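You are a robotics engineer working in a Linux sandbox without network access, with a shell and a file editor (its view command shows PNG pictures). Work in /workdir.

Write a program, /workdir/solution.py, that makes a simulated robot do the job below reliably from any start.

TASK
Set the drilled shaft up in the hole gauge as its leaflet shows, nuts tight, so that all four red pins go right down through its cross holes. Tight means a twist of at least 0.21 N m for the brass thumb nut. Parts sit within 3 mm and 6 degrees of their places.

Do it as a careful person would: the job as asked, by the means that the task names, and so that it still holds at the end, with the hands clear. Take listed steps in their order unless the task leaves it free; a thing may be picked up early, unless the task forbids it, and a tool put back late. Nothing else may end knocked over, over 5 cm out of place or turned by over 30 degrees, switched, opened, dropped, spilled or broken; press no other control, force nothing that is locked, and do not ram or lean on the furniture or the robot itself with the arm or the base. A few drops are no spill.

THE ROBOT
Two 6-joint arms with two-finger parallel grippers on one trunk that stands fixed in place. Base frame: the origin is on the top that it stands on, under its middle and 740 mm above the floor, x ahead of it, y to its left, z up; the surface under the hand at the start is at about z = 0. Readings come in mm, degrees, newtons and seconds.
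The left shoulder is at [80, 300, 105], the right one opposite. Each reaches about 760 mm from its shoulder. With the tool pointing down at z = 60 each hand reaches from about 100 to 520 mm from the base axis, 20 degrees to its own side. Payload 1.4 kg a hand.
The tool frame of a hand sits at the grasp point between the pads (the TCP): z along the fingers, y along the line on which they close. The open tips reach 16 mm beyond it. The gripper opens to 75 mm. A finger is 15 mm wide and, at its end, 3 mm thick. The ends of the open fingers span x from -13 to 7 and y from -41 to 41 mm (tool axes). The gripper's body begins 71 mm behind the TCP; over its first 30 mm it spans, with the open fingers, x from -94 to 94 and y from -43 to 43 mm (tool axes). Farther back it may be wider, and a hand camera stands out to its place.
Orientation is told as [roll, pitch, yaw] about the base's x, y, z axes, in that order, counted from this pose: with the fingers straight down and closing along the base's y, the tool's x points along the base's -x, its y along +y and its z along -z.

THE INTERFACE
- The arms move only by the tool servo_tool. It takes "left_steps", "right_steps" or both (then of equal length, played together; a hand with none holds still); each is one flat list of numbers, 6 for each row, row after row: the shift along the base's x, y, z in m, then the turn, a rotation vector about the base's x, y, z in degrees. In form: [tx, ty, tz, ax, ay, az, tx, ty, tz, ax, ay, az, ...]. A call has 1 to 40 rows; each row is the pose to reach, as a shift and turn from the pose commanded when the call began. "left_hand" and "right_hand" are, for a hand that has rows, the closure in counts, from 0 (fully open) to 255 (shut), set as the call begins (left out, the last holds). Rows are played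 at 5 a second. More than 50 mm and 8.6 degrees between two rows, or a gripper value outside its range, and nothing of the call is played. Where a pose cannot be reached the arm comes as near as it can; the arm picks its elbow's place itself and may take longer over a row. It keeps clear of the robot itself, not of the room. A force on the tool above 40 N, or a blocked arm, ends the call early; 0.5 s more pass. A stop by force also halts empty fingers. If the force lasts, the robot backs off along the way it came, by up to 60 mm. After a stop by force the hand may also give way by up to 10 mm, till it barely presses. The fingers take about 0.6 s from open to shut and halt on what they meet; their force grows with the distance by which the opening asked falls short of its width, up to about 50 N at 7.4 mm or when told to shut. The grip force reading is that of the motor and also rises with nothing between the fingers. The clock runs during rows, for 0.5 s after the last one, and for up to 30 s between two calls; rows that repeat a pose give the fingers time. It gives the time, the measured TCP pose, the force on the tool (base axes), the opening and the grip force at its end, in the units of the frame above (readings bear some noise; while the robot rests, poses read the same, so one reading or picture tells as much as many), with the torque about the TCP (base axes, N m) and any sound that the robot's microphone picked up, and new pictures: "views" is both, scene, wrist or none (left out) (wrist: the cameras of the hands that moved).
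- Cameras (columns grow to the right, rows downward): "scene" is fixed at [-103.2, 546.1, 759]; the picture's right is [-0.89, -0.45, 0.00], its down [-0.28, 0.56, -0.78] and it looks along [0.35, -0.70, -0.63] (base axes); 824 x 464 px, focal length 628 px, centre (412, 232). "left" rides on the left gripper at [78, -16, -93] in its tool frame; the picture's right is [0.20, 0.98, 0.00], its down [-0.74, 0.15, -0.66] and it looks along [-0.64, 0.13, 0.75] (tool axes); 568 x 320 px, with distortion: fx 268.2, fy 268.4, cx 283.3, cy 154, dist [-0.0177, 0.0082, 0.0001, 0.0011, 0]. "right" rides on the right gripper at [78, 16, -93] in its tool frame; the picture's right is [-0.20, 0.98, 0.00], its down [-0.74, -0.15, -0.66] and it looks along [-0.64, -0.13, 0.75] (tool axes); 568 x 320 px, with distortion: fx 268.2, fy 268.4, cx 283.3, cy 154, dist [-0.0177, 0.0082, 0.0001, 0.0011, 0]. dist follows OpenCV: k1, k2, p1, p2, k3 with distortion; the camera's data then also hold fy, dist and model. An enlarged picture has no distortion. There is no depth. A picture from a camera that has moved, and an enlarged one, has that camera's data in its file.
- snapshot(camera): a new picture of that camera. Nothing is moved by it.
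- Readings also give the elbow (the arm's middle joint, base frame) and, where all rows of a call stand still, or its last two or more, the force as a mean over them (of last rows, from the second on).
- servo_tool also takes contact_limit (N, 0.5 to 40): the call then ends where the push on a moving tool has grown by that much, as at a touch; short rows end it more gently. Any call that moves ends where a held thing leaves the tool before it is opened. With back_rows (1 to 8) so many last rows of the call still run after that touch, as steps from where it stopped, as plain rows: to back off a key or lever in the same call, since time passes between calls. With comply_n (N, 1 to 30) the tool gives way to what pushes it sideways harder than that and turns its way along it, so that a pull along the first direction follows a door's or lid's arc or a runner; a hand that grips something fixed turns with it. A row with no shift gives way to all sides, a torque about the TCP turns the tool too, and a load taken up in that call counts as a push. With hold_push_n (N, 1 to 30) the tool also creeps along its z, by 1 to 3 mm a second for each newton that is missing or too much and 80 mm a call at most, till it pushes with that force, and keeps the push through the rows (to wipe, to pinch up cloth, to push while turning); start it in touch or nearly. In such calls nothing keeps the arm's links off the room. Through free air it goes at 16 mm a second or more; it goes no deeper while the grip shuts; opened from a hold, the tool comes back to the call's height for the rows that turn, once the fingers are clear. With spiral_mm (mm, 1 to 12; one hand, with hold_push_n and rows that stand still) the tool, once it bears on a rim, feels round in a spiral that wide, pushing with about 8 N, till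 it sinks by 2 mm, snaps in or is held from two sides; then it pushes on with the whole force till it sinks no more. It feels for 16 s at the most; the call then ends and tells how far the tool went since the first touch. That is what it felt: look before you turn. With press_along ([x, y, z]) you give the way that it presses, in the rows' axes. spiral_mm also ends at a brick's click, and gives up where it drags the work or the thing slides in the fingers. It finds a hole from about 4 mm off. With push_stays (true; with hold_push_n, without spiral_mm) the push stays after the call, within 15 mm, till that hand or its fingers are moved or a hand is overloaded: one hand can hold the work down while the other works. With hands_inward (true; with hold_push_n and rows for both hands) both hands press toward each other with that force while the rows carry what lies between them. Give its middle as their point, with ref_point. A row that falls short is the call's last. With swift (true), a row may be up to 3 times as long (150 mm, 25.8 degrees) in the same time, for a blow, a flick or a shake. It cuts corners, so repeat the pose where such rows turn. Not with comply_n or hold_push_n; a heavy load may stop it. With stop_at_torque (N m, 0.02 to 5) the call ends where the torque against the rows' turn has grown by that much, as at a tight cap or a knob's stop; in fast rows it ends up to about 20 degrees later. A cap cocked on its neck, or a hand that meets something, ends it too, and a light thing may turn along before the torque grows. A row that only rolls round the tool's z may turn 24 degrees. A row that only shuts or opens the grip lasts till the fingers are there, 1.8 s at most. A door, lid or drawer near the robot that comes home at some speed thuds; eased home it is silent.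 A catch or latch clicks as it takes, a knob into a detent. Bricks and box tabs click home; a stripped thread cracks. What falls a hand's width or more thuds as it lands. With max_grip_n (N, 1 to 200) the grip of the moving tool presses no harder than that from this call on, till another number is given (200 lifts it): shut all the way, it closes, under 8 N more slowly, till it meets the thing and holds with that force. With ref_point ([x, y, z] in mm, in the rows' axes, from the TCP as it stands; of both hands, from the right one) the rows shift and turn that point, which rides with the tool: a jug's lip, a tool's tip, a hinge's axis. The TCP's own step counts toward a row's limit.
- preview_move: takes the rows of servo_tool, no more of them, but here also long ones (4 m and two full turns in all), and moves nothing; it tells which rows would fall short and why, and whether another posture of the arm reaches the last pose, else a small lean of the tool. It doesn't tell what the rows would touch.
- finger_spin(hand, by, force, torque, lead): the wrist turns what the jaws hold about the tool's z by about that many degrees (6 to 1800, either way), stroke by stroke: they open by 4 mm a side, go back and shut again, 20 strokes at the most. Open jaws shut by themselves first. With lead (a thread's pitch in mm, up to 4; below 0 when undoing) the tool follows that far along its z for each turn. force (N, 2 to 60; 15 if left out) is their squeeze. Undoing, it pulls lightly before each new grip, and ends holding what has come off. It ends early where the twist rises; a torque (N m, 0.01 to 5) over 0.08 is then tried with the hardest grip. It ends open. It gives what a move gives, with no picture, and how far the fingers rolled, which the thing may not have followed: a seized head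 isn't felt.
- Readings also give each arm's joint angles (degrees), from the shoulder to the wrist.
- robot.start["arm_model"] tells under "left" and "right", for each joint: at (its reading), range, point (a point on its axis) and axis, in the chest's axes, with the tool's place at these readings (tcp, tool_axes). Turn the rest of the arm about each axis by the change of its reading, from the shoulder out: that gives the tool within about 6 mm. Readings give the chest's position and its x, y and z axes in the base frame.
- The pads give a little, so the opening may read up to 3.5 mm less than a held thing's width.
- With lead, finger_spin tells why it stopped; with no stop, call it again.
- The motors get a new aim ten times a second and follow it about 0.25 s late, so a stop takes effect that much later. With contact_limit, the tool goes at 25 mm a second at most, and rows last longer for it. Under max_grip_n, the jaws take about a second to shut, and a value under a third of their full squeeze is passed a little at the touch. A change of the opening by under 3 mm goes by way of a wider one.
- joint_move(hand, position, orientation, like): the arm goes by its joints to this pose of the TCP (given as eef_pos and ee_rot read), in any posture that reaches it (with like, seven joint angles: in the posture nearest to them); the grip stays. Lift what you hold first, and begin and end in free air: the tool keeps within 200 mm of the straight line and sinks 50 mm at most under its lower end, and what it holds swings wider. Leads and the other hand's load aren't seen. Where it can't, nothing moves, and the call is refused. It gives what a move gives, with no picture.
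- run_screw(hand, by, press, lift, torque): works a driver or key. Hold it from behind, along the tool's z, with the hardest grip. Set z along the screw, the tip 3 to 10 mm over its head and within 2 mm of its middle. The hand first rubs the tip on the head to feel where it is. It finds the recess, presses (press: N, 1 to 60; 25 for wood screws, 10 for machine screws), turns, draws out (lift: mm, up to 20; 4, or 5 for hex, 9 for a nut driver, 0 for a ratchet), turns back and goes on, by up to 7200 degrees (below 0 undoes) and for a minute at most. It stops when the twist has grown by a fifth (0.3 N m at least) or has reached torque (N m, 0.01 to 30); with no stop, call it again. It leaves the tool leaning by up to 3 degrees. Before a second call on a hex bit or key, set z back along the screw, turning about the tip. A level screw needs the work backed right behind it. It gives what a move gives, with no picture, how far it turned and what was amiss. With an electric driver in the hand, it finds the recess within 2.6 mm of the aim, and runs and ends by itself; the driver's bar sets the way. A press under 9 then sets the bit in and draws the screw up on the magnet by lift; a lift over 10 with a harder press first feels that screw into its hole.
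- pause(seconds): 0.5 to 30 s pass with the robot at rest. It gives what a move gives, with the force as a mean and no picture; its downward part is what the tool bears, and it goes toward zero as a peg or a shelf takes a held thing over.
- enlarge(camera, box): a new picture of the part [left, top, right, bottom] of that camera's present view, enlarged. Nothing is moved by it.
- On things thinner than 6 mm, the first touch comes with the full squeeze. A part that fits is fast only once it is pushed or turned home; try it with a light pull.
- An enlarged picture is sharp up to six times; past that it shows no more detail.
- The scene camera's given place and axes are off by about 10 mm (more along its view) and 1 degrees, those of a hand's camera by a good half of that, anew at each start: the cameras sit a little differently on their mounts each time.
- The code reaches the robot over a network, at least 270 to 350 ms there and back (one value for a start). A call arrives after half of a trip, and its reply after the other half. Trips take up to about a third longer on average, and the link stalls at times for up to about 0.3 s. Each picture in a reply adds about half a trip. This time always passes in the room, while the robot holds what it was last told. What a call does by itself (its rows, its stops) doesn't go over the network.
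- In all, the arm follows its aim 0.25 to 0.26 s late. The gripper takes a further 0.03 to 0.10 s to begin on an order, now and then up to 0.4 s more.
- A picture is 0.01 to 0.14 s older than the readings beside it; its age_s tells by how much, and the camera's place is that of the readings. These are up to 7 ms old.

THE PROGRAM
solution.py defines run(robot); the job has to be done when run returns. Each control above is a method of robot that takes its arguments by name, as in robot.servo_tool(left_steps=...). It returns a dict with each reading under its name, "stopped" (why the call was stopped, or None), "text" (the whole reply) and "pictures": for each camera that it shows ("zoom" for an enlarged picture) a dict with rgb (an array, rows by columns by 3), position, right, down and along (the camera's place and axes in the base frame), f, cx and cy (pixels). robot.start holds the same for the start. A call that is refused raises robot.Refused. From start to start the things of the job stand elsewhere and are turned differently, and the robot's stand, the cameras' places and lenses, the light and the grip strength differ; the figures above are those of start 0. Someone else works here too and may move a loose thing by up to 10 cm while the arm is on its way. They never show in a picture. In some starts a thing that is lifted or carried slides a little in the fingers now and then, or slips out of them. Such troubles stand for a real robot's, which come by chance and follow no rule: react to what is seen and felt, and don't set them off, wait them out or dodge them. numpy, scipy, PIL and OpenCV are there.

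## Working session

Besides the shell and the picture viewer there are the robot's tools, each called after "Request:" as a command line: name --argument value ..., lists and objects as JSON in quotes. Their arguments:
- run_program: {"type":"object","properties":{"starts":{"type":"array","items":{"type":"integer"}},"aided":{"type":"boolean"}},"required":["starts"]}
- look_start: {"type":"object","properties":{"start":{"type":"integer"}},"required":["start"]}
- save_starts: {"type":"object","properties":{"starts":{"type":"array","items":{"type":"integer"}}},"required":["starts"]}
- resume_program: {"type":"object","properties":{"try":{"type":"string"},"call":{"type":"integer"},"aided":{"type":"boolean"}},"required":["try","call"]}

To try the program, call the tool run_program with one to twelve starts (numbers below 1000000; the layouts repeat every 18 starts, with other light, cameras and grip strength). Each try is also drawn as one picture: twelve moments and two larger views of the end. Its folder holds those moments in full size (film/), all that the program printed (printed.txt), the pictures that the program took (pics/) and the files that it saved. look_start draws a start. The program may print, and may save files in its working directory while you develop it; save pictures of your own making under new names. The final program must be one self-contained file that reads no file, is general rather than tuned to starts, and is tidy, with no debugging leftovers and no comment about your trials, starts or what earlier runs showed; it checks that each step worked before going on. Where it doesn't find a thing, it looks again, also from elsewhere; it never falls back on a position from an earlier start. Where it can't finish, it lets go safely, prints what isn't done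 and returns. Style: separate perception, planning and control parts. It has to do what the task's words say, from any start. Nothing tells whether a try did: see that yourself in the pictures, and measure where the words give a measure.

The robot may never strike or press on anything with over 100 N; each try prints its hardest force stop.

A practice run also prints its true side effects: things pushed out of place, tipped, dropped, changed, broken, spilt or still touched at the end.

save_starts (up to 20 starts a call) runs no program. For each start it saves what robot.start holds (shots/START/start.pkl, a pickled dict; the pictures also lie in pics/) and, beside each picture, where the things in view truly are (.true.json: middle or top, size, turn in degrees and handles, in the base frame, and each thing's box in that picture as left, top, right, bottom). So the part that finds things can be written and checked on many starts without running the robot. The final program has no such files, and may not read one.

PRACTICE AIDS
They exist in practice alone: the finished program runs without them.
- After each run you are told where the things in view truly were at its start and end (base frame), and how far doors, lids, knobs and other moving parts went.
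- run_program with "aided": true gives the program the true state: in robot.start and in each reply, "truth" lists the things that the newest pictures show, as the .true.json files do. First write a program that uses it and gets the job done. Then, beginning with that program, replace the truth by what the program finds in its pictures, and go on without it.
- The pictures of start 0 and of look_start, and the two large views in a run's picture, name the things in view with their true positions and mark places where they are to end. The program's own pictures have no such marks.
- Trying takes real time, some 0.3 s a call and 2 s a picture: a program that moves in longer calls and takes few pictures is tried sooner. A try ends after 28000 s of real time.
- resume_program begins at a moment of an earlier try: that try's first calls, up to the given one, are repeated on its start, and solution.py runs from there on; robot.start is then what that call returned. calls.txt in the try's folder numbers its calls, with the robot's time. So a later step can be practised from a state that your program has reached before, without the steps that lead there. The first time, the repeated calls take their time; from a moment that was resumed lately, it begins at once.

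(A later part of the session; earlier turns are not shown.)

```bash
cd /workdir/dev/src; cat 50_routes.py 55_plan.py
```

```text
# ======================================================================================
# Planning: free space, routes and viewpoints
# ======================================================================================

MARGIN = 3.0        # kept from the ends of the joints' ranges
HUB = np.array([-5.0, 100, 70, 90, 0])      # the arm drawn in and high, whatever the first joint's angle
PARK = np.r_[-35, HUB]
FREE_SPOTS = [(0, -0.22, 1), (0, -0.36, 1), (0.5, -0.25, 1), (-0.5, -0.25, 1)]     # lines of sight past the fingers


class Obstacles:
    """The table and boxes with rounded upright edges, each given as (pose, half sizes, radius)."""

    def __init__(self, boxes):
        backs = np.array([inverse(box[0]) for box in boxes])
        self.turns, self.shifts = backs[:, :3, :3].transpose(0, 2, 1), backs[:, None, :3, 3]
        self.radii = np.array([[box[2]] for box in boxes], float)
        self.cores = np.array([[box[1]] for box in boxes], float) - self.radii[..., None] * (1, 1, 0)

    def _distances(self, points, chosen=slice(None)):
        gaps = np.abs(points @ self.turns[chosen] + self.shifts[chosen]) - self.cores[chosen]
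        x, y, z = gaps[..., 0], gaps[..., 1], gaps[..., 2]
        flat = np.hypot(np.maximum(x, 0), np.maximum(y, 0)) + np.minimum(np.maximum(x, y), 0) - self.radii[chosen]
        return np.hypot(np.maximum(flat, 0), np.maximum(z, 0)) + np.minimum(np.maximum(flat, z), 0)

    def gaps(self, spheres, table=0.0):
        """The gaps, up to 40, from the spheres to the table (taken as lying at that height) and to each box."""
        middle = spheres[:, :3].mean(0)
        size = (np.linalg.norm(spheres[:, :3] - middle, axis=1) + spheres[:, 3]).max()
        gaps = self._distances(middle[None])[:, 0] - size
        near = gaps < 40
        if near.any():
            gaps[near] = (self._distances(spheres[:, :3], near) - spheres[:, 3]).min(1)
        return np.minimum(np.r_[(spheres[:, 2] - spheres[:, 3]).min() - table, gaps], 40)

    def clearance(self, spheres, table=0.0):
        return float(self.gaps(spheres, table).min())


def upright_box(low, high, radius=0.0, frame=np.eye(4)):
    low, high = np.array(low, float), np.array(high, float)
    return frame @ pose((low + high) / 2), (high - low) / 2, radius


ROBOT_BOXES = [upright_box((22, -402, 0), (98, -198, 20)), upright_box((22, 198, 0), (98, 402, 20)),
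               upright_box((-55, -55, 0), (55, 55, 30), 55)]
UNKNOWN_LAYER = upright_box((60, -900, 0), (480, 900, 60))


def obstacles_of(bench, without=None, extra=()):
    """The known things, the leaflets behind the gauge, and the other kit to its left unless a thing lies on that."""
    frame = bench.frame
    kit = [upright_box((-900, -130, 0), (-294, 130, 40), 0, frame), upright_box((-340, 75, 0), (-302, 115, 100), 0, frame),
           upright_box((-900, -130, 0), (-400, 130, 145), 0, frame)]
    kit = [box for box in kit if not without or Obstacles([box]).clearance(np.r_[without.middle, 0][None], -99) > 5]
    leaflets = upright_box((-900, 0, 0), (300, 30, 330), 0, frame @ pose(186 * Y, rot_x(-25)))
    boxes = [box for thing in bench.things if thing is not without for box in thing.boxes]
    return Obstacles(ROBOT_BOXES + [leaflets] + kit + bench.rest + boxes + list(extra))


def leaning(model, tool):
    """Motor angles for a tool pose, leant outward about the TCP as far as the arm's reach asks."""
    axis = unit(np.cross(tool[:3, 3] - model.foot, Z))
    for lean in itertools.chain(np.arange(0, 6, 0.5), range(6, 60, 3)):
        joints = model.joints(pose(tool[:3, 3], turn(lean * axis) @ tool[:3, :3]), MARGIN - 1)
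        if joints is not None:
            return joints
    return None


def straight(model, start, goal, step=10.0):
    """Motor angles along the straight way between two tool poses; None if it leaves the reach."""
    count = 1 + int(norm(goal[:3, 3] - start[:3, 3]) / step)
    postures = [leaning(model, blend(start, goal, (i + 1) / count)) for i in range(count)]
    return None if any(joints is None for joints in postures) else postures


def arch(model, start, goal, spare_room):
    """The room to spare, and legs of motor angles that go up, across and down no higher than need be."""
    ends = [model.tool(joints) for joints in (start, goal)]
    best, most = [], -np.inf
    for height in (0, 70, 100, 130, 160, 200, 250, 300):
        climbs = [straight(model, end, shifted(end, (height - end[2, 3]) * Z), 20) if height > end[2, 3] + 5 else []
                  for end in ends]
        if any(climb is None for climb in climbs) or (height and not any(climbs)):
            continue
        up, down = [start] + climbs[0], climbs[1][::-1] + [goal]
        across = list(np.linspace(up[-1], down[0], 2 + int(np.abs((up[-1] - down[0]) * (3, 3, 3, 2, 2, 1)).max() / 9)))
        spare = min(map(spare_room, up[1:] + across + down[:-1]))
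        if spare > most:
            best, most = [leg for leg in (up, across, down) if len(leg) > 1], spare
        if spare >= 0:
            break
    return most, best


def via_postures(start, goal):
    """High postures by way of which an arm may get from one posture to another; the plainest first."""
    for shoulder, wrist in itertools.product((0, 20), (0, 0.5, 1)):
        for share in (0.5, 0, 1):
            mixed, hub = start + share * (goal - start), np.r_[0, HUB] + shoulder * np.array([0, 1, -1.5, 0.5, 0, 0])
            yield np.r_[np.clip(mixed[0], -90, 70), hub[1:3], (hub + wrist * (mixed - hub))[3:]]


def route(model, start, goal, obstacles, carried):
    """Legs of motor angles to a goal; None if there is no room.

    The way keeps well clear of each obstacle, but for the stretch near an end that is itself close to it.
    """
    ends = np.array([model.tool(joints)[:3, 3] for joints in (start, goal)])
    rooms = np.array([model.gaps(joints, carried, obstacles) for joints in (start, goal)])
    ample, least = np.r_[10, [25] * (rooms.shape[1] - 1)], np.minimum(rooms.min(0) - 2, 2)

    def spare_room(joints):
        gaps = model.gaps(joints, carried, obstacles)
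        distances = np.linalg.norm(ends - model.tool(joints)[:3, 3], axis=1, keepdims=True)
        return -np.inf if np.any(gaps < least) else (gaps - np.minimum((rooms + 0.25 * distances).min(0), ample)).min() + 2

    spare, legs = arch(model, start, goal, spare_room)
    for tried, via in enumerate(via_postures(start, goal)):
        if spare > -6 - tried:
            break
        (first, there), (second, on) = arch(model, start, via, spare_room), arch(model, via, goal, spare_room)
        if min(first, second) > spare:
            spare, legs = min(first, second), there + on
    trace('route', spare, tried + 1)  #DEV
    return legs or None


def viewpoints(model, target, distance, spot=FREE_SPOTS[0]):
    """Motor angles, with the line of sight, that bring a point to a spot of the picture."""
    azimuth = rot_z(heading(target - model.foot))
    for pitch, lean, yaw in itertools.product(range(-60, 31, 15), range(-45, 46, 15), range(-120, 121, 30)):
        rotation = azimuth @ rot_y(pitch) @ rot_x(lean) @ rot_z(yaw) @ DOWN
        sight = rotation @ model.mount[:3, :3] @ unit(spot)
        if sight[2] < -0.55:
            joints = model.joints(pose(target - distance * sight - rotation @ model.mount[:3, 3], rotation), MARGIN + 2)
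            if joints is not None:
                yield joints, sight


def best_viewpoint(model, points, distance, obstacles, start, shunned=()):
    """A steep view of all of some points, or else of their middle, along another line than the shunned ones."""
    def cost(candidate):
        joints, sight = candidate
        return (angle_between(sight, -Z) + 0.08 * np.abs(joints - start).sum()
                + 2 * sum(max(0, 35 - angle_between(sight, other)) for other in shunned))

    def shows_all(joints):
        near = carry(inverse(model.tool(joints)), points)
        seen = carry(inverse(model.mount), near)
        return np.all(np.abs(seen[:, :2]) < seen[:, 2:] * (0.98, 0.53)) and not fingers.hides(model.mount[:3, 3], near, 2).any()

    hand, fingers = hand_spheres(OPEN), finger_cover(OPEN)
    for partly, further, spot in itertools.product((False, True), (0, 40, -40, 100, -80), FREE_SPOTS):
        for joints, sight in sorted(viewpoints(model, np.mean(points, axis=0), distance + further, spot), key=cost):
            if (partly or shows_all(joints)) and model.room(joints, hand, obstacles) > 20:
                return joints, sight
    return None, None


def varied_viewpoints(model, target, obstacles, start, count):
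    """Postures as unlike each other as may be that all show a point, in a short order."""
    hand = hand_spheres(OPEN)
    free = []
    for distance in (210, 290, 370, 450):
        if distance < 300 or len(free) < 12 * count:
            free += [joints for joints, _ in viewpoints(model, target, distance)
                     if abs(joints[4] - 90) < 40 and model.room(joints, hand, obstacles) > 20]
    if len(free) < count:
        return free
    free = np.array(free)
    scaled = free * (2, 1, 1, 1, 1.3, 0.6)
    picked = [int(np.abs(free - start).sum(1).argmin())]
    while len(picked) < count:
        picked.append(int(np.linalg.norm(scaled[:, None] - scaled[picked], axis=2).min(1).argmax()))
    tour = [start]
    while picked:
        picked.sort(key=lambda i: -np.abs(free[i] - tour[-1]).max())
        tour.append(free[picked.pop()])
    return tour[1:]


def next_look(bench, foot):
    """The points to look at next for what is missing."""
    def fresh(points):
        return 0.4 ** sum(np.linalg.norm((points - point)[..., :2], axis=-1) < 35 for point, _ in bench.looks)

    def handy(points):
        return np.where(np.linalg.norm((points - foot)[..., :2], axis=-1) < 400, 1, 0.5)

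    worth = cv2.GaussianBlur(bench.unseen, (0, 0), 3.5, borderType=cv2.BORDER_CONSTANT) * fresh(bench.cells) * handy(bench.cells)
    choices = [(worth.max(), bench.cells.reshape(-1, 1, 3)[worth.argmax()])]
    for merit, kind, outline in bench.hints:
        heart = outline.mean(0)
        if bench.missing(kind) and not bench.taken(heart, kind):
            choices.append((merit * fresh(heart) * handy(heart), outline))
    return max(choices, key=lambda choice: choice[0])[1]


# ======================================================================================
# Planning: which hand takes which part by which grip
# ======================================================================================

STAND_OFF = 45.0        # the hand comes and goes along its fingers from this far
HOVER = 5.0             # gap under a part while it is lined up with its seat
RELAY_COST = 45.0
NUT_OPENING = 48.0

# A way to hold a part at one place: its awkwardness, the part's pose and how wide the fingers may open.
Hold = namedtuple("Hold", "cost pose opening")
# One carry of a thing; seat is None where it is only set down to be gripped anew.
Move = namedtuple("Move", "cost side thing grip take put seat")


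def sight_cost(model, tool, target, obstacles):
    """A penalty for a flat or a barred line of sight from the hand's camera to a point."""
    eye = carry(tool, model.mount[:3, 3])
    line = np.linspace(eye, target + 30 * unit(eye - target), 12)
    return max(0, angle_between(target - eye, -Z) - 60) + 30 * (obstacles.clearance(np.c_[line, [5] * 12]) < 0)


def rate_hold(model, kind, place, grip, obstacles, rise, exact=False):
    """The Hold of a part at a place, from which it can go straight up by rise; None if there is none.

    Unless the place must be met exactly, the fingers may at worst graze what lies next to it.
    """
    tool = place @ grip.tool
    if tool[2, 2] > -0.3 or abs(tool[2, 1]) > 0.72:
        return None
    postures = [model.joints(frame, MARGIN) for frame in (tool, shifted(tool, rise * Z))]
    if any(joints is None for joints in postures):
        return None
    way = [postures[0]] + [leaning(model, tool @ pose(-back * Z)) for back in (12, 26, STAND_OFF)]
    if any(joints is None for joints in way):
        return None
    strain = (0.25 * angle_between(tool[:3, 2], -Z) + 30 * abs(tool[2, 1]) + 0.1 * abs(postures[0][5])
              + 0.15 * abs(postures[0][4] - 90) + max(0, 15 - min(map(joint_margin, postures)))
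              + sight_cost(model, tool, carry(place, kind.heart), obstacles) * (1 if exact else 0.4))
    for setback in model.setbacks:
        change = as_move(inverse(setback) @ tool)
        strain += 70 * max(0, 1 - norm(change / (40, 40, 40, 35, 35, 35)))
    holds, floor = [], min(0, carry(place, kind.shape.corners)[:, 2].min())
    for gap in (10, 6, 3.5):
        hand = hand_spheres(grip.width + 2 * gap)
        if (carry(tool, hand[:, :3])[:, 2] - hand[:, 3]).min() < floor - 1:
            continue
        gaps = np.min([model.gaps(joints, hand, obstacles, -12) for joints in way], axis=0)
        room = gaps.min()
        if gaps[0] > 0 and room > (1 if exact else -6):
            cost = strain + 1.5 * (10 - gap) + 3 * max(0, 8 - room) + 15 * max(0, 1 - room)
            holds.append(Hold(cost, place, grip.width + 2 * gap))
        if not -16 < room < 8:
            break
    return min(holds, key=lambda hold: hold.cost, default=None)


def holds_at(models, kind, place, obstacles, rise, keys=None, exact=False):
    """The best Hold at a place for each (side, grip) that has one."""
    best = {}
    for side, grip in itertools.product(models, kind.grips) if keys is None else keys:
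        holds = [rate_hold(models[side], kind, place @ twin, grip, obstacles, rise, exact) for twin in kind.twins]
        if any(holds):
            best[side, grip] = min(filter(None, holds), key=lambda hold: hold.cost)
    return best


def seat_holds(models, frame, seat, obstacles):
    """The Holds in which a part can be brought into a seat."""
    keys, holds = list(itertools.product(models, seat.kind.grips)), {}
    for change, penalty in [(pose(), 0)] + seat.kind.makeshifts:
        found = holds_at(models, seat.kind, frame @ seat.pose @ change, obstacles, seat.entry + HOVER - change[2, 3], keys, True)
        holds.update({key: hold._replace(cost=hold.cost + penalty) for key, hold in found.items()})
        keys = [key for key in keys if key not in holds]
    return holds


def occupant(bench, seat):
    """The loose part that stands in or on a seat without being home; or None."""
    return next((thing for thing in bench.spares(seat.kind) if misfit(seat, bench.in_gauge(thing))[0] < 8), None)


def lift_height(bench, thing):
    """How far a thing must go straight up to be free of what it stands in."""
    for seat in SEATS:
        if occupant(bench, seat) is thing:
            return max(seat.entry + HOVER - misfit(seat, bench.in_gauge(thing))[1], 6)
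    return 36 if thing.kind is PIN and thing.pose[2, 2] > 0.9 else 12


def best_move(thing, takes, puts, seat):
    moves = [Move(takes[side, grip].cost + put.cost + grip.cost, side, thing, grip, takes[side, grip], put, seat)
             for (side, grip), put in puts.items() if (side, grip) in takes]
    return min(moves, key=lambda move: move.cost, default=None)


def free_spots(bench, thing, feet):
    """Points of the table with room for a thing, well within reach of some arms' feet; the best first."""
    obstacles = obstacles_of(bench, thing)
    points = level_grid(*bench.area, 25, 5).reshape(-1, 3)
    radius = min(thing.kind.size, 40)
    costs = np.array([max(abs(norm((point - foot)[:2]) - 280) for foot in feet) + 0.1 * norm(point - thing.middle)
                      - 4 * obstacles.clearance(np.r_[point, radius + 15][None], -99) for point in points])
    spots = []
    for point in points[np.argsort(costs)]:
        if all(norm(point - spot) > 60 for spot in spots) and obstacles.clearance(np.r_[point, radius][None], -99) > 8:
            spots.append(point * (1, 1, 0))
    return spots


def table_poses(kind, spot):
    """The ways in which a part can be left on the table at a spot."""
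    if kind is VEE:
        return [pose(spot) @ place for lie in kind.lies[:3] for place in lie.poses]
    if kind is PIN:
        return [pose(spot) @ place for place in kind.lies[1].poses]
    if kind is NUT:
        return [pose(spot) @ place for lie in kind.lies[:2] for place in lie.poses]
    return [pose(spot + (5 * Z if kind is SHAFT else 0), rot_z(yaw)) for yaw in range(0, 180, 30)]


def has_room(obstacles, kind, place):
    return obstacles.clearance(np.c_[carry(place, kind.spheres[:, :3]), kind.spheres[:, 3]], -99) > 8


def plan_relay(models, bench, thing, takes, puts):
    """The first of the moves that bring a thing to its seat by one stop on the table, or else by two; or None."""
    def cost(start, end):
        move = best_move(thing, start, end, None)
        return move.cost + RELAY_COST if move else np.inf

    kind, obstacles, relays = thing.kind, obstacles_of(bench, thing), []
    first, last = (models[min(holds, key=lambda key: holds[key].cost)[0]].foot for holds in (takes, puts))
    choices = [free_spots(bench, thing, feet) for feet in ([first, last], [last], [first])]
    spots = list(dict.fromkeys(tuple(spot) for row in zip(*choices) for spot in row))
    for keys, most in ((list({**takes, **puts}), 12), (None, 6)):
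        stops = []
        for tried, spot in enumerate(spots[:most]):
            if relays and tried >= 3:
                break
            stops += [holds_at(models, kind, place, obstacles, 12, keys) for place in table_poses(kind, np.array(spot))
                      if has_room(obstacles, kind, place)]
            onward = [cost(stop, puts) for stop in stops]
            if keys is None:
                onward = [min(cost(stop, other) + rest for other, rest in zip(stops, onward)) for stop in stops]
            moves = [(best_move(thing, takes, stop, None), rest) for stop, rest in zip(stops, onward) if rest < np.inf]
            relays = [move._replace(cost=move.cost + rest) for move, rest in moves if move]
        if relays:
            return min(relays, key=lambda move: move.cost)
    return None


def plan_move(models, bench, seats):
    """The best next move toward filling one of some like seats; or None.

    A part that lies on the gauge goes first, else the one that is hardest to bring in.
    """
    spares = bench.spares(seats[0].kind)
    astray = next((thing for thing in spares if np.all(np.abs(bench.in_gauge(thing)[:2, 3]) < (135, 55))), None)
    obstacles = obstacles_of(bench, astray)
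    puts = [(seat, seat_holds(models, bench.frame, seat, obstacles)) for seat in seats
            if occupant(bench, seat) in (None, astray)]
    any_put = {}
    for key, hold in sorted((item for _, holds in puts for item in holds.items()), key=lambda item: -item[1].cost):
        any_put[key] = hold
    moves = []
    for thing in [astray] if astray else spares:
        takes = holds_at(models, thing.kind, thing.pose, obstacles_of(bench, thing), lift_height(bench, thing))
        options = list(filter(None, (best_move(thing, takes, holds, seat) for seat, holds in puts)))
        if takes and any_put and not any(move.cost < 110 for move in options):
            options += filter(None, [plan_relay(models, bench, thing, takes, any_put)])
        if options:
            moves.append(min(options, key=lambda move: move.cost))
    return max(moves, key=lambda move: move.cost, default=None)


def plan_put_aside(model, bench, grip, rotation):
    """A Hold that leaves the held thing on the table, upright as at a rotation; or None."""
    kind, obstacles = bench.held.kind, obstacles_of(bench)
    tips = carry(grip.tool, hand_spheres(grip.width)[:, :3])
    lowest = (np.vstack([kind.shape.corners, tips]) @ rotation[2]).min()
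    for spot in free_spots(bench, bench.held, [model.foot]):
        places = [pose(spot - lowest * Z, rot_z(yaw) @ rotation) for yaw in range(0, 360, 30)]
        holds = [rate_hold(model, kind, place, grip, obstacles, 12) for place in places if has_room(obstacles, kind, place)]
        if any(holds):
            return min(filter(None, holds), key=lambda hold: hold.cost)
    return None


def nut_tool(frame, seat, yaw, height):
    """The tool's pose that grips a nut from above on its stud."""
    return frame @ seat.pose @ pose(height * Z, rot_z(yaw)) @ NUT.grips[0].tool


def plan_strokes(models, bench, seat):
    """The side whose hand can roll farthest about a stud, and the yaws at which a stroke begins and ends."""
    obstacles, hand = obstacles_of(bench, occupant(bench, seat)), hand_spheres(NUT_OPENING)
    best = (None, 0, 0)
    for side, model in models.items():
        last = None
        for yaw in range(-360, 360, 5):
            postures = [model.joints(nut_tool(bench.frame, seat, yaw, height), MARGIN + 1) for height in (-2, 12)]
            if any(joints is None for joints in postures) or model.room(postures[1], hand, obstacles) < 3:
                last = None
                continue
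            last = yaw if last is None else last
            if yaw - last > best[1] - best[2]:
                best = (side, yaw, last)
    return best
```

```bash
cd /workdir/dev/src; cat 60_control.py; sed -n 1,240p 70_job.py
```

```text
# ======================================================================================
# Control: one arm
# ======================================================================================

# The angle by which friction lets each joint rest off its command; the signs keep the TCP quiet.
SLACK = np.array([0.35, 0.7, -0.8, 0.5, 0.55, 0.4])
GRIP_FORCE = 60


class Trouble(Exception):
    """A step did not go as planned."""


class Deadlock(Exception):
    """Nothing more can be done for the job."""


class Stopped(Trouble):
    """The robot ended a move early."""


class Arm:
    """Moves one arm by motor angles, and shakes its joints free of friction where it must be exact."""

    def __init__(self, robot, side):
        self.robot, self.side, self.model = robot, side, ArmModel(side)
        self.cast = Picture(robot.start["pictures"][side]).colour_cast()
        self._take(robot.start)
        self.command = self.read
        self.load = None        # pose of the held thing in the tool's frame

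    def _take(self, reply):
        self.reply = reply
        angles = Rotation.from_euler("xyz", reply[self.side + "_ee_rot"], degrees=True)
        self.read = pose(reply[self.side + "_eef_pos"], angles.as_matrix() @ DOWN)
        self.joints = np.array(reply[self.side + "_joint angles"], float)[[0, 1, 3, 4, 5, 6]]
        exact = solve_joints(self.side, self.read)
        if exact is not None and np.abs(exact - self.joints).max() < 0.3:
            self.joints = exact
        self.opening = reply[self.side + "_gripper_width"]

    @property
    def tool(self):
        return self.model.tool(self.joints)

    @property
    def aim(self):
        """The commanded motor angles."""
        joints = solve_joints(self.side, self.command)
        return self.joints if joints is None else joints

    def reach(self, tool):
        joints = leaning(self.model, tool)
        if joints is None:
            raise Trouble("the %s arm cannot reach %s" % (self.side, tool[:3, 3].round()))
        return joints

    def play(self, postures, opening=None, look=False, **options):
        """Plays one row for each posture."""
        if opening is not None:
            options[self.side + "_hand"] = int(np.clip(round((75.2 - opening) / 0.2955), 0, 255))
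        for first in range(0, len(postures), 40):
            tools = [tool_pose(self.side, joints) for joints in postures[first:first + 40]]
            rows = [np.r_[(tool[:3, 3] - self.command[:3, 3]) / 1000, turn_vector(tool[:3, :3] @ self.command[:3, :3].T)]
                    for tool in tools]
            if look and first + 40 >= len(postures):
                options["views"] = "wrist"
            try:
                self._take(self.robot.servo_tool(**{self.side + "_steps": np.ravel(rows).tolist()}, **options))
            except self.robot.Refused as refusal:
                raise Trouble("a move was refused: %s" % refusal) from refusal
            short = any("out of reach" in key for key in self.reply)
            self.command = self.read if short or self.reply["stopped"] else tools[-1]
            trace('play', self, len(rows), options)  #DEV
            if self.reply["stopped"]:
                raise Stopped("the %s arm was %s" % (self.side, self.reply["stopped"]))
            if short:
                trace('short', [v for k, v in self.reply.items() if 'out of reach' in k], self.joints)  #DEV
                raise Trouble("the %s arm fell short of a pose" % self.side)

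    def timed(self, leg, pace):
        """Postures along a leg, at most pace mm apart, that begin and end gently."""
        dense = np.vstack([np.linspace(a, b, 4)[:-1] for a, b in zip(leg, leg[1:])] + [leg[-1]])
        tools = [tool_pose(self.side, joints) for joints in dense]
        moves = [as_move(inverse(a) @ b) for a, b in zip(tools, tools[1:])]
        effort = np.r_[0, np.cumsum([max(norm(m[:3]) / pace, norm(m[3:]) / 7.5) + 1e-6 for m in moves])]
        count = int(1.3 * effort[-1]) + 1
        shares = np.arange(1, count + 1) / count
        eased = effort[-1] * (shares - 0.3 * np.sin(2 * np.pi * shares) / (2 * np.pi))
        return list(np.column_stack([np.interp(eased, effort, column) for column in dense.T]))

    def follow(self, legs, pace=40, **options):
        legs = [[self.aim] + list(legs[0])] + list(legs[1:])
        postures = [joints for leg in legs for joints in self.timed(leg, pace)]
        self.play(postures + postures[-1:] * (2 if options.get("look") else 0), **options)

    def glide(self, tool, pace=2.0, strength=1.3, fade=4, **options):
        """Goes straight to a tool pose, pace mm a row, with a shaking that then fades."""
        start = self.model.tool(self.aim)
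        change = as_move(inverse(start) @ tool)
        count = 1 + int(max(norm(change[:3]) / pace, norm(change[3:]) / 2))
        postures = [self.reach(blend(start, tool, (i + 1) / count)) for i in range(count)]
        strengths = np.r_[[strength] * count, np.linspace(strength, 0.8, fade), 0]
        postures += postures[-1:] * (fade + 1)
        signs = (-1) ** np.arange(len(postures))[::-1]
        self.play(list(postures + np.outer(signs * strengths, SLACK)), **options)

    def settle(self, tool, pace=4.0, **options):
        """Comes to rest exactly at a tool pose in free air, and takes what is left over into account."""
        self.glide(tool, pace, 2.2, 9, **options)
        self.command = blend(self.command, self.read, 0.7)

    def stir(self, tool, radius):
        """Goes round a tool pose in a level spiral, out and in again, with shaking."""
        shares = np.linspace(0, 1, 24)
        postures = [self.reach(shifted(tool, rot_z(900 * share) @ X * radius * np.sin(np.pi * share))) for share in shares]
        self.play(list(postures + np.outer(1.3 * (-1) ** np.arange(len(shares)), SLACK)))

    def draw_away(self, tool, *manner, **options):
        """Glides toward a tool pose as far as the arm reaches."""
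        start = self.model.tool(self.aim)
        for share in (1, 0.7, 0.4):
            if straight(self.model, start, blend(start, tool, share), 2):
                return self.glide(blend(start, tool, share), *manner, **options)

    def back_off(self, **options):
        self.draw_away(self.model.tool(self.aim) @ pose(-STAND_OFF * Z), 6, 1.0, 1, **options)

    def rise(self, height, **options):
        self.draw_away(shifted(self.model.tool(self.aim), height * Z), 4, **options)

    def grip(self, opening):
        self.play([self.aim] * 3, opening=opening, max_grip_n=GRIP_FORCE)

    def view(self):
        """What the hand's camera shows now."""
        def enlarge(box):
            return Picture(self.robot.enlarge(camera=self.side, box=box)["pictures"]["zoom"], self.cast)

        pictures = self.reply.get("pictures") or {}
        if self.side not in pictures:
            pictures = self.robot.snapshot(camera=self.side)["pictures"]
        return View(Picture(pictures[self.side], self.cast), self.model, self.joints, self.opening, enlarge)


# ======================================================================================
# Control: the job
# ======================================================================================

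NUT_TORQUE = (0.40, 0.32)   # N m, as read with the wrist's friction of up to 0.1 in it: wanted, and least
THREAD_PITCH = 1.25
ON_STUD = 10.5          # a nut lower than this above its seat has slipped over the stud's end
HOME = (1.6, 2.6)       # how far beside and above its seat a part may seem and count as seated


class Job:
    """Finds the gauge and its parts, and fills the seats step by step."""

    def __init__(self, robot):
        self.arms = {side: Arm(robot, side) for side in SIDE}
        self.models = {}        # of the arms that have been calibrated
        self.active = None      # the arm that is not parked
        self.move = None        # the carry that was begun last
        self.errand = None      # the tool pose at which the active hand is at work
        self.bench = None

    # ---- Getting about

    def obstacles(self):
        if self.bench is None:
            return Obstacles(ROBOT_BOXES + [UNKNOWN_LAYER])
        return obstacles_of(self.bench, None, [UNKNOWN_LAYER] * self.bench.incomplete)

    def travel(self, arm, joints, **options):
        """Takes an arm to a posture over all that is known, with the other arm out of the way."""
        if self.active is not arm:
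            self.turn_to(arm, None)
        carried = hand_spheres(round(max(arm.opening, options.get("opening", 0))))
        if arm.load is not None:
            spheres = self.bench.held.kind.spheres
            carried = np.vstack([carried, np.c_[carry(arm.load, spheres[:, :3]), spheres[:, 3]]])
        legs = route(arm.model, arm.aim, joints, self.obstacles(), carried)
        if legs is None:
            raise Trouble("the %s arm finds no free way" % arm.side)
        arm.follow(legs, 40 if arm.load is None else 25, **options)

    def park(self):
        if self.active:
            self.travel(self.active, PARK)
            self.active = None

    def turn_to(self, arm, errand):
        """Makes an arm the active one, at work at a tool pose."""
        if self.active not in (None, arm):
            self.errand = None
            self.park()
        self.active, self.errand = arm, errand

    def nearest_arm(self, point):
        return min((self.arms[side] for side in self.models),
                   key=lambda arm: norm(point - arm.model.foot) - 80 * (arm is self.active))

    def look_from(self, arm, joints):
        """The view from a posture; None if the arm does not get there."""
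        try:
            self.travel(arm, joints, opening=OPEN, look=True)
        except Trouble as trouble:
            print("Giving up a viewpoint:", trouble)
            trace('TROUBLE view', str(trouble))  #DEV
            return None
        return arm.view()

    def look_at(self, arm, points, distance, shunned=()):
        """A view of some points and its line of sight; None for what the arm has no way to get."""
        joints, sight = best_viewpoint(arm.model, points, distance, self.obstacles(), arm.aim, shunned)
        return None if joints is None else self.look_from(arm, joints), sight

    # ---- Getting to know the arms and the bench

    def prepare(self):
        for arm in self.arms.values():
            arm.follow([straight(arm.model, arm.tool, shifted(arm.tool, (-25, 0, 90)))])
            self.travel(arm, PARK, look=True)
            arm.cast = arm.cast * arm.view().pictures[0].colour_cast()
            self.active = None
        self.locate_gauge(self.arms["right"])
        for arm in self.arms.values():
            self.calibrate(arm)
        if not self.models:
            raise Deadlock("the hands' pictures of the gauge's base do not agree")

    def locate_gauge(self, arm):
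        for x, y in [(x, y) for x in (260, 330, 200) for y in (-150, -350, 30, -500)]:
            view, _ = self.look_at(arm, [(x, y, 0.0)], 300)
            fit = view and find_base(view, ((100, -650), (430, 250)))
            if fit:
                yaw = heading(fit.pose[:3, 0]) % 180 - 180
                self.bench = Bench(pose((*fit.pose[:2, 3], 0), rot_z(yaw)))
                return
        raise Deadlock("the gauge's base was not found")

    def calibrate(self, arm):
        """Fits an arm's model to views of the base from unlike postures; the first arm also fixes the base."""
        model, frame, views = arm.model, self.bench.frame, []

        def refit():
            fits = [(view, sight_base(view, frame)) for view in views]
            sightings = [(view.joints, inverse(view.camera) @ fit.pose) for view, fit in fits if fit]
            return len(sightings), model.calibrate(frame, sightings, not self.models) if sightings else (frame, np.inf)

        for count in (4, 7, 8, 9):
            postures = varied_viewpoints(model, frame[:3, 3] + 15 * Z, self.obstacles(), arm.aim, count)
            views += filter(None, [self.look_from(arm, joints) for joints in postures])
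            if not views:
                return
            model.find_mount(mean_picture([view.pictures[0] for view in views]))
            seen, (frame, error) = refit()
            trace('calibrated', model, frame, seen, error)  #DEV
            if seen >= 8 and error < 1.2:
                break
        if seen >= 5 and error < 2:
            self.bench = self.bench if self.models else Bench(frame)
            self.models[arm.side] = model

    def search(self, kind):
        """Looks about for what is missing, and longer if no part of the kind now needed is known."""
        bench = self.bench
        while bench.incomplete and len(bench.looks) < (22 if bench.spares(kind) else 45):
            if len(bench.looks) == 14:
                bench.upset.update(LOOSE_KINDS)
            points = next_look(bench, (self.active or self.arms["right"]).model.foot)
            target = points.mean(0)
            shunned = [sight for point, sight in bench.looks if sight is not None and norm(point - target) < 70]
            view, sight = self.look_at(self.nearest_arm(target), points, 200 if shunned else 260, shunned)
            bench.looks.append((target, sight))
            if view:
                bench.review(view)
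            trace('search', self.active.side, target, view, bench)  #DEV

    def find(self, seats):
        """Makes sure that a part for some like seats is known; gives False if one turns out to be in its seat."""
        kind = seats[0].kind
        for _ in range(3):
            self.search(kind)
            if self.bench.spares(kind):
                return True
            if any(self.inspect(seat) for seat in seats):
                return False
            self.bench.doubt(kind)
        raise Deadlock("no %s was found" % kind.name)

    # ---- Picking up and putting down

    def pick(self, move):
        """Takes hold of a thing and lifts it free; gives False if it is no longer where it was seen."""
        arm, thing, grip, bench = self.arms[move.side], move.thing, move.grip, self.bench
        thing.pose, thing.distance = move.take.pose, np.inf
        self.turn_to(arm, thing.pose @ grip.tool)
        self.travel(arm, arm.reach(self.errand @ pose(-STAND_OFF * Z)), opening=move.take.opening, look=True)
        view = arm.view()
        view.zoom(thing.corners, 10)
        if not bench.confirm(view, thing):
            bench.lose(thing, thing.middle)
            return False
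        if norm(thing.pose[:3, 3] - move.take.pose[:3, 3]) > 9:
            return False
        arm.settle(thing.pose @ grip.tool @ pose(-24 * Z), 6)
        for _ in range(3):
            arm.glide(thing.pose @ grip.tool, 3, 1.6, 6, look=True)
            view = arm.view()
            view.zoom(thing.corners, 5)
            covariance = level_spread(thing.pose, 1.5, 1, 1, 2)
            fit = bench.measure(view, thing, thing.pose, covariance, (3, 1.5, 0.8, 0.5), scatter(thing.pose, covariance, 8))
            trace('at grip', thing.kind, view, fit, (inverse(arm.tool) @ fit.pose @ grip.tool)[:3, 3], thing.pose)  #DEV
            if fit.score > 0.5:
                thing.pose = fit.pose
            miss = (inverse(arm.tool) @ thing.pose @ grip.tool)[:3, 3]
            if np.all(np.abs(miss) < (2, 2, 2.2)):
                break
        arm.grip(0)
        trace('gripped', arm.opening, grip.width)  #DEV
        if not -4 < arm.opening - grip.width < 2:
            raise Trouble("the fingers did not close on the %s" % thing.kind.name)
        height = lift_height(bench, thing) + 8
        bench.loose.remove(thing)
        bench.held, arm.load, self.move = thing, pose(miss * (1, 0, 1)) @ inverse(grip.tool), move
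        arm.rise(height, look=True)
        self.sight_load(arm, arm.view())
        return True

    def sight_load(self, arm, view):
        load = self.bench.sight_load(view, arm.tool, arm.load)
        if load is None:
            raise Trouble("the %s is not seen in the hand" % self.bench.held.kind.name)
        arm.load, self.bench.held.pose = load, arm.tool @ load

    def let_go(self, arm, opening):
        """Opens the fingers without strain on what they hold, and draws the hand back."""
        arm.glide(arm.tool, 2, 1.2, 5)
        thing = Thing(self.bench.held.kind, arm.tool @ arm.load)
        self.bench.loose.append(thing)
        self.bench.held = arm.load = None
        arm.grip(opening)
        arm.back_off(look=True)
        self.errand = None
        return thing

    def set_down(self, arm, hold):
        self.travel(arm, arm.reach(shifted(hold.pose, 18 * Z) @ inverse(arm.load)), look=True)
        view = arm.view()
        load = self.bench.sight_load(view, arm.tool, arm.load)
        arm.load = arm.load if load is None else load
        tool = hold.pose @ inverse(arm.load)
        arm.settle(shifted(tool, 8 * Z))
        arm.glide(shifted(tool, -3 * Z), 1.5)
        thing = self.let_go(arm, hold.opening)
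        thing.level -= thing.corners[:, 2].min()
        if not self.bench.confirm(arm.view(), thing):
            self.bench.lose(thing, thing.middle, True)

    # ---- Fitting parts into the gauge

    def sight_gauge(self, view, frame):
        frame = self.bench.sight_gauge(view, frame)
        if frame is None:
            raise Trouble("the gauge is not seen clearly")
        return frame

    def insert(self, arm, seat, hold):
        """Lines the held part up over its seat and lowers it, by what the pictures show of both."""
        frame = self.bench.frame
        goal = inverse(frame) @ hold.pose
        short = goal[2, 3] - seat.pose[2, 3]
        seat = seat._replace(pose=shifted(goal, -short * Z))
        floor = ON_STUD - 2 if seat.kind is NUT else short

        def tool_at(height):
            return frame @ shifted(seat.pose, height * Z) @ inverse(arm.load)

        def sight():
            nonlocal frame
            view = arm.view()
            self.sight_load(arm, view)
```

```bash
cd /workdir/dev/src; sed -n 241,500p 70_job.py; cat ../harness.py
```

```text
            frame = self.sight_gauge(view, frame)
            trace('sight', seat, carry(inverse(frame) @ self.bench.held.pose, seat.feelers) - carry(goal, seat.feelers) + short * Z, inverse(frame) @ arm.model.tool(arm.aim) @ arm.load, arm)  #DEV
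            return misfit(seat, inverse(frame) @ self.bench.held.pose)

        def line_up():
            for allowed in (0.7, 0.85, 1, 1.2, 1.5, 2, 3):
                arm.settle(tool_at(seat.entry + HOVER), look=True)
                aside, height = sight()
                if aside < allowed:
                    return height
            raise Trouble("the %s cannot be lined up" % seat.name)

        def lower(height):
            stirs = 0
            while True:
                aimed = max(height - 10, floor - 3.5)
                arm.glide(tool_at(aimed), 1.5, look=True)
                height = sight()[1]
                stalled = height > aimed + 4.5
                if (height < floor + 1.5 and aimed < floor - 1) or (stalled and stirs == 2):
                    return height
                if stalled:
                    stirs += 1
                    arm.stir(tool_at(height - 2.5), 2 + 1.5 * stirs)

        self.travel(arm, arm.reach(tool_at(seat.entry + HOVER + 8)), look=True)
        sight()
        for _ in range(4):
            if lower(line_up()) < floor + 3:
                return self.let_go(arm, hold.opening)
            arm.glide(tool_at(seat.entry + HOVER + 2), 3, look=True)
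            sight()
        raise Trouble("the %s does not go into its seat" % seat.name)

    def inspect(self, seat, thing=None, view=None):
        """Finds out what stands in a seat, where a thing was left, and notes it; gives whether anything does."""
        bench, shunned = self.bench, []
        target = carry(bench.frame @ seat.pose, seat.kind.middle)
        bench.loose = [other for other in bench.loose if other is not thing]
        bench.mark(seat, False)
        for _ in range(3):
            if view is None:
                view, sight = self.look_at(self.nearest_arm(target), [target], 190, shunned)
                shunned += [sight] if view else []
            frame = view and bench.sight_gauge(view, bench.frame, seat)
            place = None if frame is None else bench.sight_seat(view, frame, seat)
            if place is not None:
                if seat.kind is not NUT and np.all(np.less(misfit(seat, place), HOME)):
                    bench.mark(seat, True)
                else:
                    bench.loose.append(Thing(seat.kind, bench.frame @ place))
                return True
            view = None
        return False

    def tighten(self, seat, nut):
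        """Turns a nut that sits on its stud down, stroke by stroke, until it bears the wanted twist."""
        bench, frame = self.bench, self.bench.frame
        side, first, last = plan_strokes(self.models, bench, seat)
        trace('strokes', side, first, last)  #DEV
        if first - last < 40:
            raise Trouble("no hand can turn the %s" % seat.name)
        arm, heights, wanted = self.arms[side], [], NUT_TORQUE[0]

        def sight():
            nonlocal frame
            view = arm.view()
            frame = self.sight_gauge(view, frame)
            place = bench.sight_seat(view, frame, seat)
            if place is None:
                raise Trouble("the %s is not seen on its stud" % seat.name)
            nut.pose = bench.frame @ place
            return misfit(seat, place)[1]

        self.turn_to(arm, nut_tool(frame, seat, first, 0))
        self.travel(arm, arm.reach(nut_tool(frame, seat, first, 40)), opening=NUT_OPENING, look=True)
        height = sight()
        arm.settle(nut_tool(frame, seat, first, height + 18))
        window = 1 + 900 // (first - last)
        while len(heights) <= window or heights[-1] < heights[-1 - window] - 1:
            for _ in range(3):
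                arm.glide(nut_tool(frame, seat, first, height), 3, 1.8, 5, look=True)
                height = sight()
                miss = (inverse(arm.tool) @ nut_tool(frame, seat, first, height))[:3, 3]
                trace('miss', miss)  #DEV
                if np.all(np.abs(miss) < (2, 2, 1.5)):
                    break
            heights.append(height)
            arm.grip(0)
            if abs(arm.opening - NUT.grips[0].width) > 4:
                raise Trouble("the fingers did not close on the %s" % seat.name)
            yaw, twist = self.stroke(arm, lambda yaw: nut_tool(frame, seat, yaw, height - 1 + THREAD_PITCH * (yaw - first) / 360),
                                     first, last, wanted)
            arm.glide(arm.tool, 2, 0.0, 0)
            arm.grip(NUT_OPENING)
            if twist >= wanted and height < 3:
                arm.back_off(look=True)
                if sight() < HOME[1]:
                    self.errand = None
                    bench.loose.remove(nut)
                    return bench.mark(seat, True)
            if twist:
                wanted = max(wanted - 0.03, NUT_TORQUE[1])
            yaws = np.linspace(yaw, first, 2 + int((first - yaw) / 16))[1:]
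            arm.play([arm.reach(nut_tool(frame, seat, angle, height + 1.5)) for angle in yaws], swift=True)
        raise Trouble("the %s does not go down its stud" % seat.name)

    def stroke(self, arm, tool_at, first, last, wanted):
        """Turns a gripped nut from one yaw toward another; gives the yaw reached and the twist that it bore."""
        def present_yaw():
            return first - (heading(tool_at(first)[:3, 0]) - heading(arm.tool[:3, 0]) + 60) % 360 + 60

        def log(tag):  #DEV
            trace(tag, round(present_yaw(), 1), (inverse(tool_at(present_yaw())) @ arm.tool)[:3, 3], arm.aim - arm.joints, arm.reply[arm.side + '_moment'], arm.reply[arm.side + '_ft_force'], arm.opening)  #DEV
        try:
            arm.play([arm.reach(tool_at(yaw)) for yaw in np.arange(first, last, -6)[1:]], stop_at_torque=0.2)
            log('turned')  #DEV
            return present_yaw(), 0
        except Stopped:
            log('resisted')  #DEV
        twists = [0, 0, 0]
        for yaw in np.arange(present_yaw(), last, -3)[1:24]:
            arm.play([arm.reach(tool_at(yaw))] * 2)
            log('twist')  #DEV
            twists = sorted(twists + [arm.reply[arm.side + "_moment"][2]])[-3:]
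            if np.mean(twists) >= wanted:
                break
        return present_yaw(), np.mean(twists)

    # ---- The steps, and what is done when one goes wrong

    def advance(self, seats):
        """Does the next thing toward filling one of some like seats."""
        bench, kind = self.bench, seats[0].kind
        for seat in seats if kind is NUT else ():
            nut = occupant(bench, seat)
            if nut and misfit(seat, bench.in_gauge(nut))[1] < ON_STUD:
                return self.tighten(seat, nut)
        if not self.find(seats):
            return
        trace('plan', self)  #DEV
        move = plan_move(self.models, bench, seats)
        trace('move', seats[0], move)  #DEV
        if move is None:
            for thing in bench.spares(kind):
                bench.lose(thing, thing.middle, True)
            raise Trouble("no hand can bring in the %s" % kind.name)
        if not self.pick(move):
            self.errand = None
            return
        arm, self.errand = self.arms[move.side], move.put.pose @ move.grip.tool
        if move.seat is None:
            return self.set_down(arm, move.put)
        thing = self.insert(arm, move.seat, move.put)
        if not self.inspect(move.seat, thing, arm.view()):
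            bench.lose(thing, thing.middle, True)

    def recover(self):
        """Frees the hand after a step has gone wrong, and notes what has become of its load."""
        arm, bench, thing = self.active, self.bench, self.bench.held
        if self.errand is None:
            return
        gripped = thing is not None and arm.opening > self.move.grip.width - 5
        if gripped or thing is None:
            arm.model.setbacks.append(self.errand)
        if gripped:
            arm.rise(max(0, BAR_LEVEL + 35 - carry(arm.tool @ arm.load, thing.kind.shape.corners)[:, 2].min()))
            hold = plan_put_aside(arm.model, bench, Grip(inverse(arm.load), self.move.grip.width, 0), self.move.take.pose[:3, :3])
            if hold:
                self.errand = hold.pose @ inverse(arm.load)
                return self.set_down(arm, hold)
        if thing:
            thing.pose = arm.tool @ arm.load
            bench.held = arm.load = None
        self.errand = None
        arm.grip(min(arm.opening + 16, OPEN))
        try:
            arm.back_off()
        finally:
            if thing:
                self.trace_fall(thing)

    def trace_fall(self, thing):
        """Notes a part that has left the hand; one that fell by the gauge may be in its seat, or have hit the shaft."""
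        bench, seat = self.bench, self.move.seat
        if not (seat and misfit(seat, bench.in_gauge(thing))[0] < 15 and self.inspect(seat)):
            bench.lose(thing, thing.middle, True)
        if thing.kind is BAR and norm(bench.in_gauge(thing)[:2, 3]) < 220:
            self.recheck(STEPS[1])

    def recheck(self, seats):
        for seat in seats:
            if seat.name in self.bench.seated and not self.inspect(seat):
                self.bench.lose(Thing(seat.kind, pose()), carry(self.bench.frame, seat.pose[:3, 3]), True)

    def fill(self):
        """Works at the first step that has empty seats until none is left."""
        troubled, tries = False, Counter()
        while troubled or self.undone():
            empty = self.undone() or SEATS[-1:]
            seats = [seat for seat in empty if seat.kind is empty[0].kind]
            tries[seats[0].name] += 1
            if tries[seats[0].name] > 30:
                raise Deadlock("too many tries at the " + seats[0].name)
            try:
                self.recover() if troubled else self.advance(seats)
                troubled = False
            except Trouble as trouble:
                print("Trying again:", trouble)
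                trace('TROUBLE', str(trouble))  #DEV
                troubled = True

    def assemble(self):
        self.fill()
        self.recheck(STEPS[-1])
        self.fill()

    def withdraw(self):
        """Puts down what is held and takes the hands clear."""
        for _ in range(3):
            try:
                if self.bench:
                    self.recover()
                return self.park()
            except Trouble as trouble:
                print("While taking the hands clear:", trouble)

    def undone(self):
        return [seat for seat in SEATS if not (self.bench and seat.name in self.bench.seated)]


def run(robot):
    job = Job(robot)
    trace('job', job)  #DEV
    try:
        job.prepare()
        job.assemble()
    except (Trouble, Deadlock) as reason:
        print("Stopping:", reason)
    job.withdraw()
    undone = ", ".join(seat.name for seat in job.undone())
    print("Not done: " + undone if undone else "The shaft is set up, with all four pins down.")
"""dev harness: runs lib with tracing into log.txt and overlay jpgs"""
from dbg import *
import sys,lib,os,time,traceback,copy
class Log:
    def __init__(s,robot): s.f=open('log.txt','a');s.n=0;s.plays=[];s.job=None;s.robot=robot;s.clock=0;s.t0=time.time();os.makedirs('ov',exist_ok=True)
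    def w(s,*a): print('%4.0f'%s.clock,*a,file=s.f,flush=True)
    def pic(s,tag,view,items):
        s.n+=1;back=inverse(view.camera);it=[(sh,back@T) for sh,T in items];cv=[(view.fingers,inverse(view.model.mount),0)]
        ps=[view.pictures[0]]
        if len(view.pictures)>1 and items:
            c=carry(it[0][1],it[0][0].corners.mean(0));ps.append(min(view.pictures[:0:-1],key=lambda p:norm(p.project(c)-p.size/2)))
        ims=[draw(p,it,1,cv) for p in ps];h=max(i.shape[0] for i in ims)
        cv2.imwrite('ov/%03d.jpg'%s.n,np.hstack([np.pad(i,((0,h-i.shape[0]),(0,0),(0,0))) for i in ims])[...,::-1],[1,92]);return '#%d'%s.n
    def dump(s,tag,k,view,fit,guess):
        ps=[]
        for p in view.pictures[:1]+view.pictures[1:][-2:]:
            q=copy.copy(p);q.rgb=cv2.imencode('.jpg',p.rgb.astype(np.uint8),[1,97,cv2.IMWRITE_JPEG_SAMPLING_FACTOR,cv2.IMWRITE_JPEG_SAMPLING_FACTOR_444])[1];ps.append(q)
        b=s.job.bench
        with open('views.pkl','ab') as f: pickle.dump(dict(n=s.n,tag=tag,kind=getattr(k,'name','gauge'),pics=ps,model=view.model,joints=view.joints,opening=s.job.arms[view.model.side].opening,pose=fit.pose,score=fit.score,guess=guess,frame=b.frame,seated=list(b.seated),loose=[(t.kind.name,t.pose) for t in b.loose]),f)
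    def __call__(s,tag,*a):
        r1=lambda x:np.round(np.asarray(x,float),1).tolist()
        if tag=='job': s.job=a[0]
        elif tag=='play':
            arm=a[0];s.clock=arm.reply['clock'];s.plays.append((s.clock,arm.side,a[1],sys._getframe(3).f_code.co_name,sys._getframe(4).f_code.co_name,arm.aim,arm.joints,arm.load is not None))
            if arm.reply['stopped']: s.w('STOP',arm.side,arm.reply['stopped'],arm.opening,r1(arm.tool[:3,3]))
        elif tag=='spin':
            arm=a[0];s.clock=arm.reply['clock'];s.w('spin',a[1],'|',arm.reply['stopped'],'|',[l for l in arm.reply['text'].split('\n') if not l.startswith(('left_','right_','chest','clock'))],r1(arm.tool[:3,3]),arm.joints.round(),arm.opening)
        elif tag in('cand','confirm','at grip','load','check','gauge'):
            k,view,fit,x,guess=a;sh=k if tag=='gauge' else k.shape
            p=s.pic(tag,view,[(sh,fit.pose)]) if tag!='confirm' or len(view.pictures)>1 or fit.score<.6 else ''
            if p and tag!='gauge' or fit.score<.75 and tag=='gauge': s.dump(tag,k,view,fit,guess)
            s.w('   ',tag,getattr(k,'name',''),'s%.2f v%.2f'%(fit.score,fit.seen),r1(fit.pose[:3,3]) if tag in('cand','confirm') else '',r1(x) if tag!='cand' else round(x,2),p)
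        elif tag=='sight':
            seat,m,cmd,arm=a;s.w('  sight',seat.name,r1(m),'cmd',r1(cmd[:3,3]-seat.pose[:3,3]),'F',arm.reply[arm.side+'_ft_force'],'w',arm.opening)
        elif tag=='search':
            side,t,view,b=a;s.w('search',side,r1(t),{k.name:b.missing(k) for k in LOOSE_KINDS if b.missing(k)},s.pic(tag,view,[(t.kind.shape,t.pose) for t in b.loose]) if view else None)
        elif tag=='plan':
            try:
                j=copy.copy(s.job.__dict__);j['move']=None;j['arms']={h:{k:v for k,v in x.__dict__.items() if k not in('robot','reply')} for h,x in s.job.arms.items()};j['active']=s.job.active and s.job.active.side
                P=pickle.Pickler(open('state_%d.pkl'%s.calls,'wb'));K=(BASE,)+LOOSE_KINDS;P.persistent_id=lambda o:K.index(o) if isinstance(o,Kind) else None;P.dump(j)
            except Exception as e: s.w('nopickle',e)
        elif tag=='move':
            seat,m=a;seat=m and m.seat or seat
            tl=lambda h:angle_between((h.pose@m.grip.tool)[:3,2],-Z)*(1 if (h.pose@m.grip.tool)[2,0]>-.05 else -1)
            s.w('MOVE call',s.calls,'real %.0f'%(time.time()-s.t0),seat.name,m and '%s c%.0f from %s tilt %.0f>%.0f open %.0f>%.0f w%.0f %s'%(m.side,m.cost,m.thing.pose[:3,3].round(),tl(m.take),tl(m.put),m.take.opening,m.put.opening,m.grip.width,'short %.0f'%(m.put.pose[2,3]-seat.pose[2,3]) if m.seat else 'relay %s'%m.put.pose[:3,3].round()))
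        elif tag=='calibrated': m,f,n,mis=a;s.w('calibrated',m.side,n,'%.2f'%mis,'frame',r1(f[:3,3]),'%.1f'%heading(f[:3,0]),'off',r1(m.offsets),'mount',r1(as_move(inverse(MOUNTS[m.side])@m.mount)))
        elif tag=='route':
            if a[0]<-6 or a[1]>1: s.w('   route %.0f'%a[0],a[1])
        else: s.w(tag,*[r1(x) if isinstance(x,np.ndarray) else x for x in a])
class Calls:
    def __init__(s,robot,log): s._r=robot;s._l=log;log.calls=0
    def __getattr__(s,k):
        v=getattr(s._r,k)
        if k in('start','Refused'): return v
        def f(**kw): s._l.calls+=1;return v(**kw)
        return f
def load_state(f):
    U=pickle.Unpickler(open(f,'rb'));U.persistent_load=lambda i:((BASE,)+LOOSE_KINDS)[i];st=U.load()
    for h,m in st['models'].items(): m.bounds=ArmModel(h).bounds
    b=st['bench']
    if not hasattr(b,'outskirts'): n=Bench(b.frame);b.outskirts,b.cells,b.unseen,b.hints=n.outskirts,n.cells,n.unseen,[]
    return st
def arm_drops(log):
    f='/workdir/dev/drops.txt';todo=open(f).read().split() if os.path.exists(f) else [];follow=lib.Arm.follow;rng=np.random.default_rng()
    def dropping(arm,legs,pace=40,**o):
        name=arm.load is not None and log.job.bench.held.kind.name.replace(' ','_')
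        if name not in todo: return follow(arm,legs,pace,**o)
        todo.remove(name);legs=[[arm.aim]+list(legs[0])]+list(legs[1:]);P=[j for leg in legs for j in arm.timed(leg,pace)]
        n=max(1,int(len(P)*rng.uniform(.15,.9)));arm.play(P[:n]);log.w('DROP',name,(arm.tool@arm.load)[:3,3].round())
        arm.play((P[n:]+P[-1:]*2)[:2],opening=arm.opening+10);arm.grip(0);raise Stopped('emulated slip')
    lib.Arm.follow=dropping
def run(robot,body=None):
    log=Log(robot);lib.TRACE.append(log);arm_drops(log)
    try: (body or lib.run)(Calls(robot,log))
    except Exception as e: log.w('EXC',traceback.format_exc()[-900:]);print('EXC',repr(e))
    pickle.dump(log.plays,open('plays.pkl','wb'))
    log.w('END real %.0f cpu %.0f'%(time.time()-log.t0,time.process_time()))
    if log.job and log.job.bench: print('seated',len(log.job.bench.seated),'clock',log.clock)
def restore(robot,f):
    class R:
        start=None
        def __getattr__(s,k): return getattr(robot,k)
    r=R();r.start=robot.pause(seconds=.5);st=load_state(f);job=Job.__new__(Job);arms={}
    for h,d in st['arms'].items():
        a=Arm.__new__(Arm);a.__dict__.update(d);a.robot=robot;a._take(r.start);arms[h]=a
    job.__dict__.update(st);job.arms=arms;job.active=arms.get(st['active']);trace('job',job);return job
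def resume(f,then=None):
    def body(robot):
        job=restore(robot,f);robot._l.calls+=int(f.split('_')[-1][:-4])
        if then: return then(job)
        job.assemble();job.withdraw();print("undone",len(job.undone()))
    return lambda robot: run(robot,body)
```

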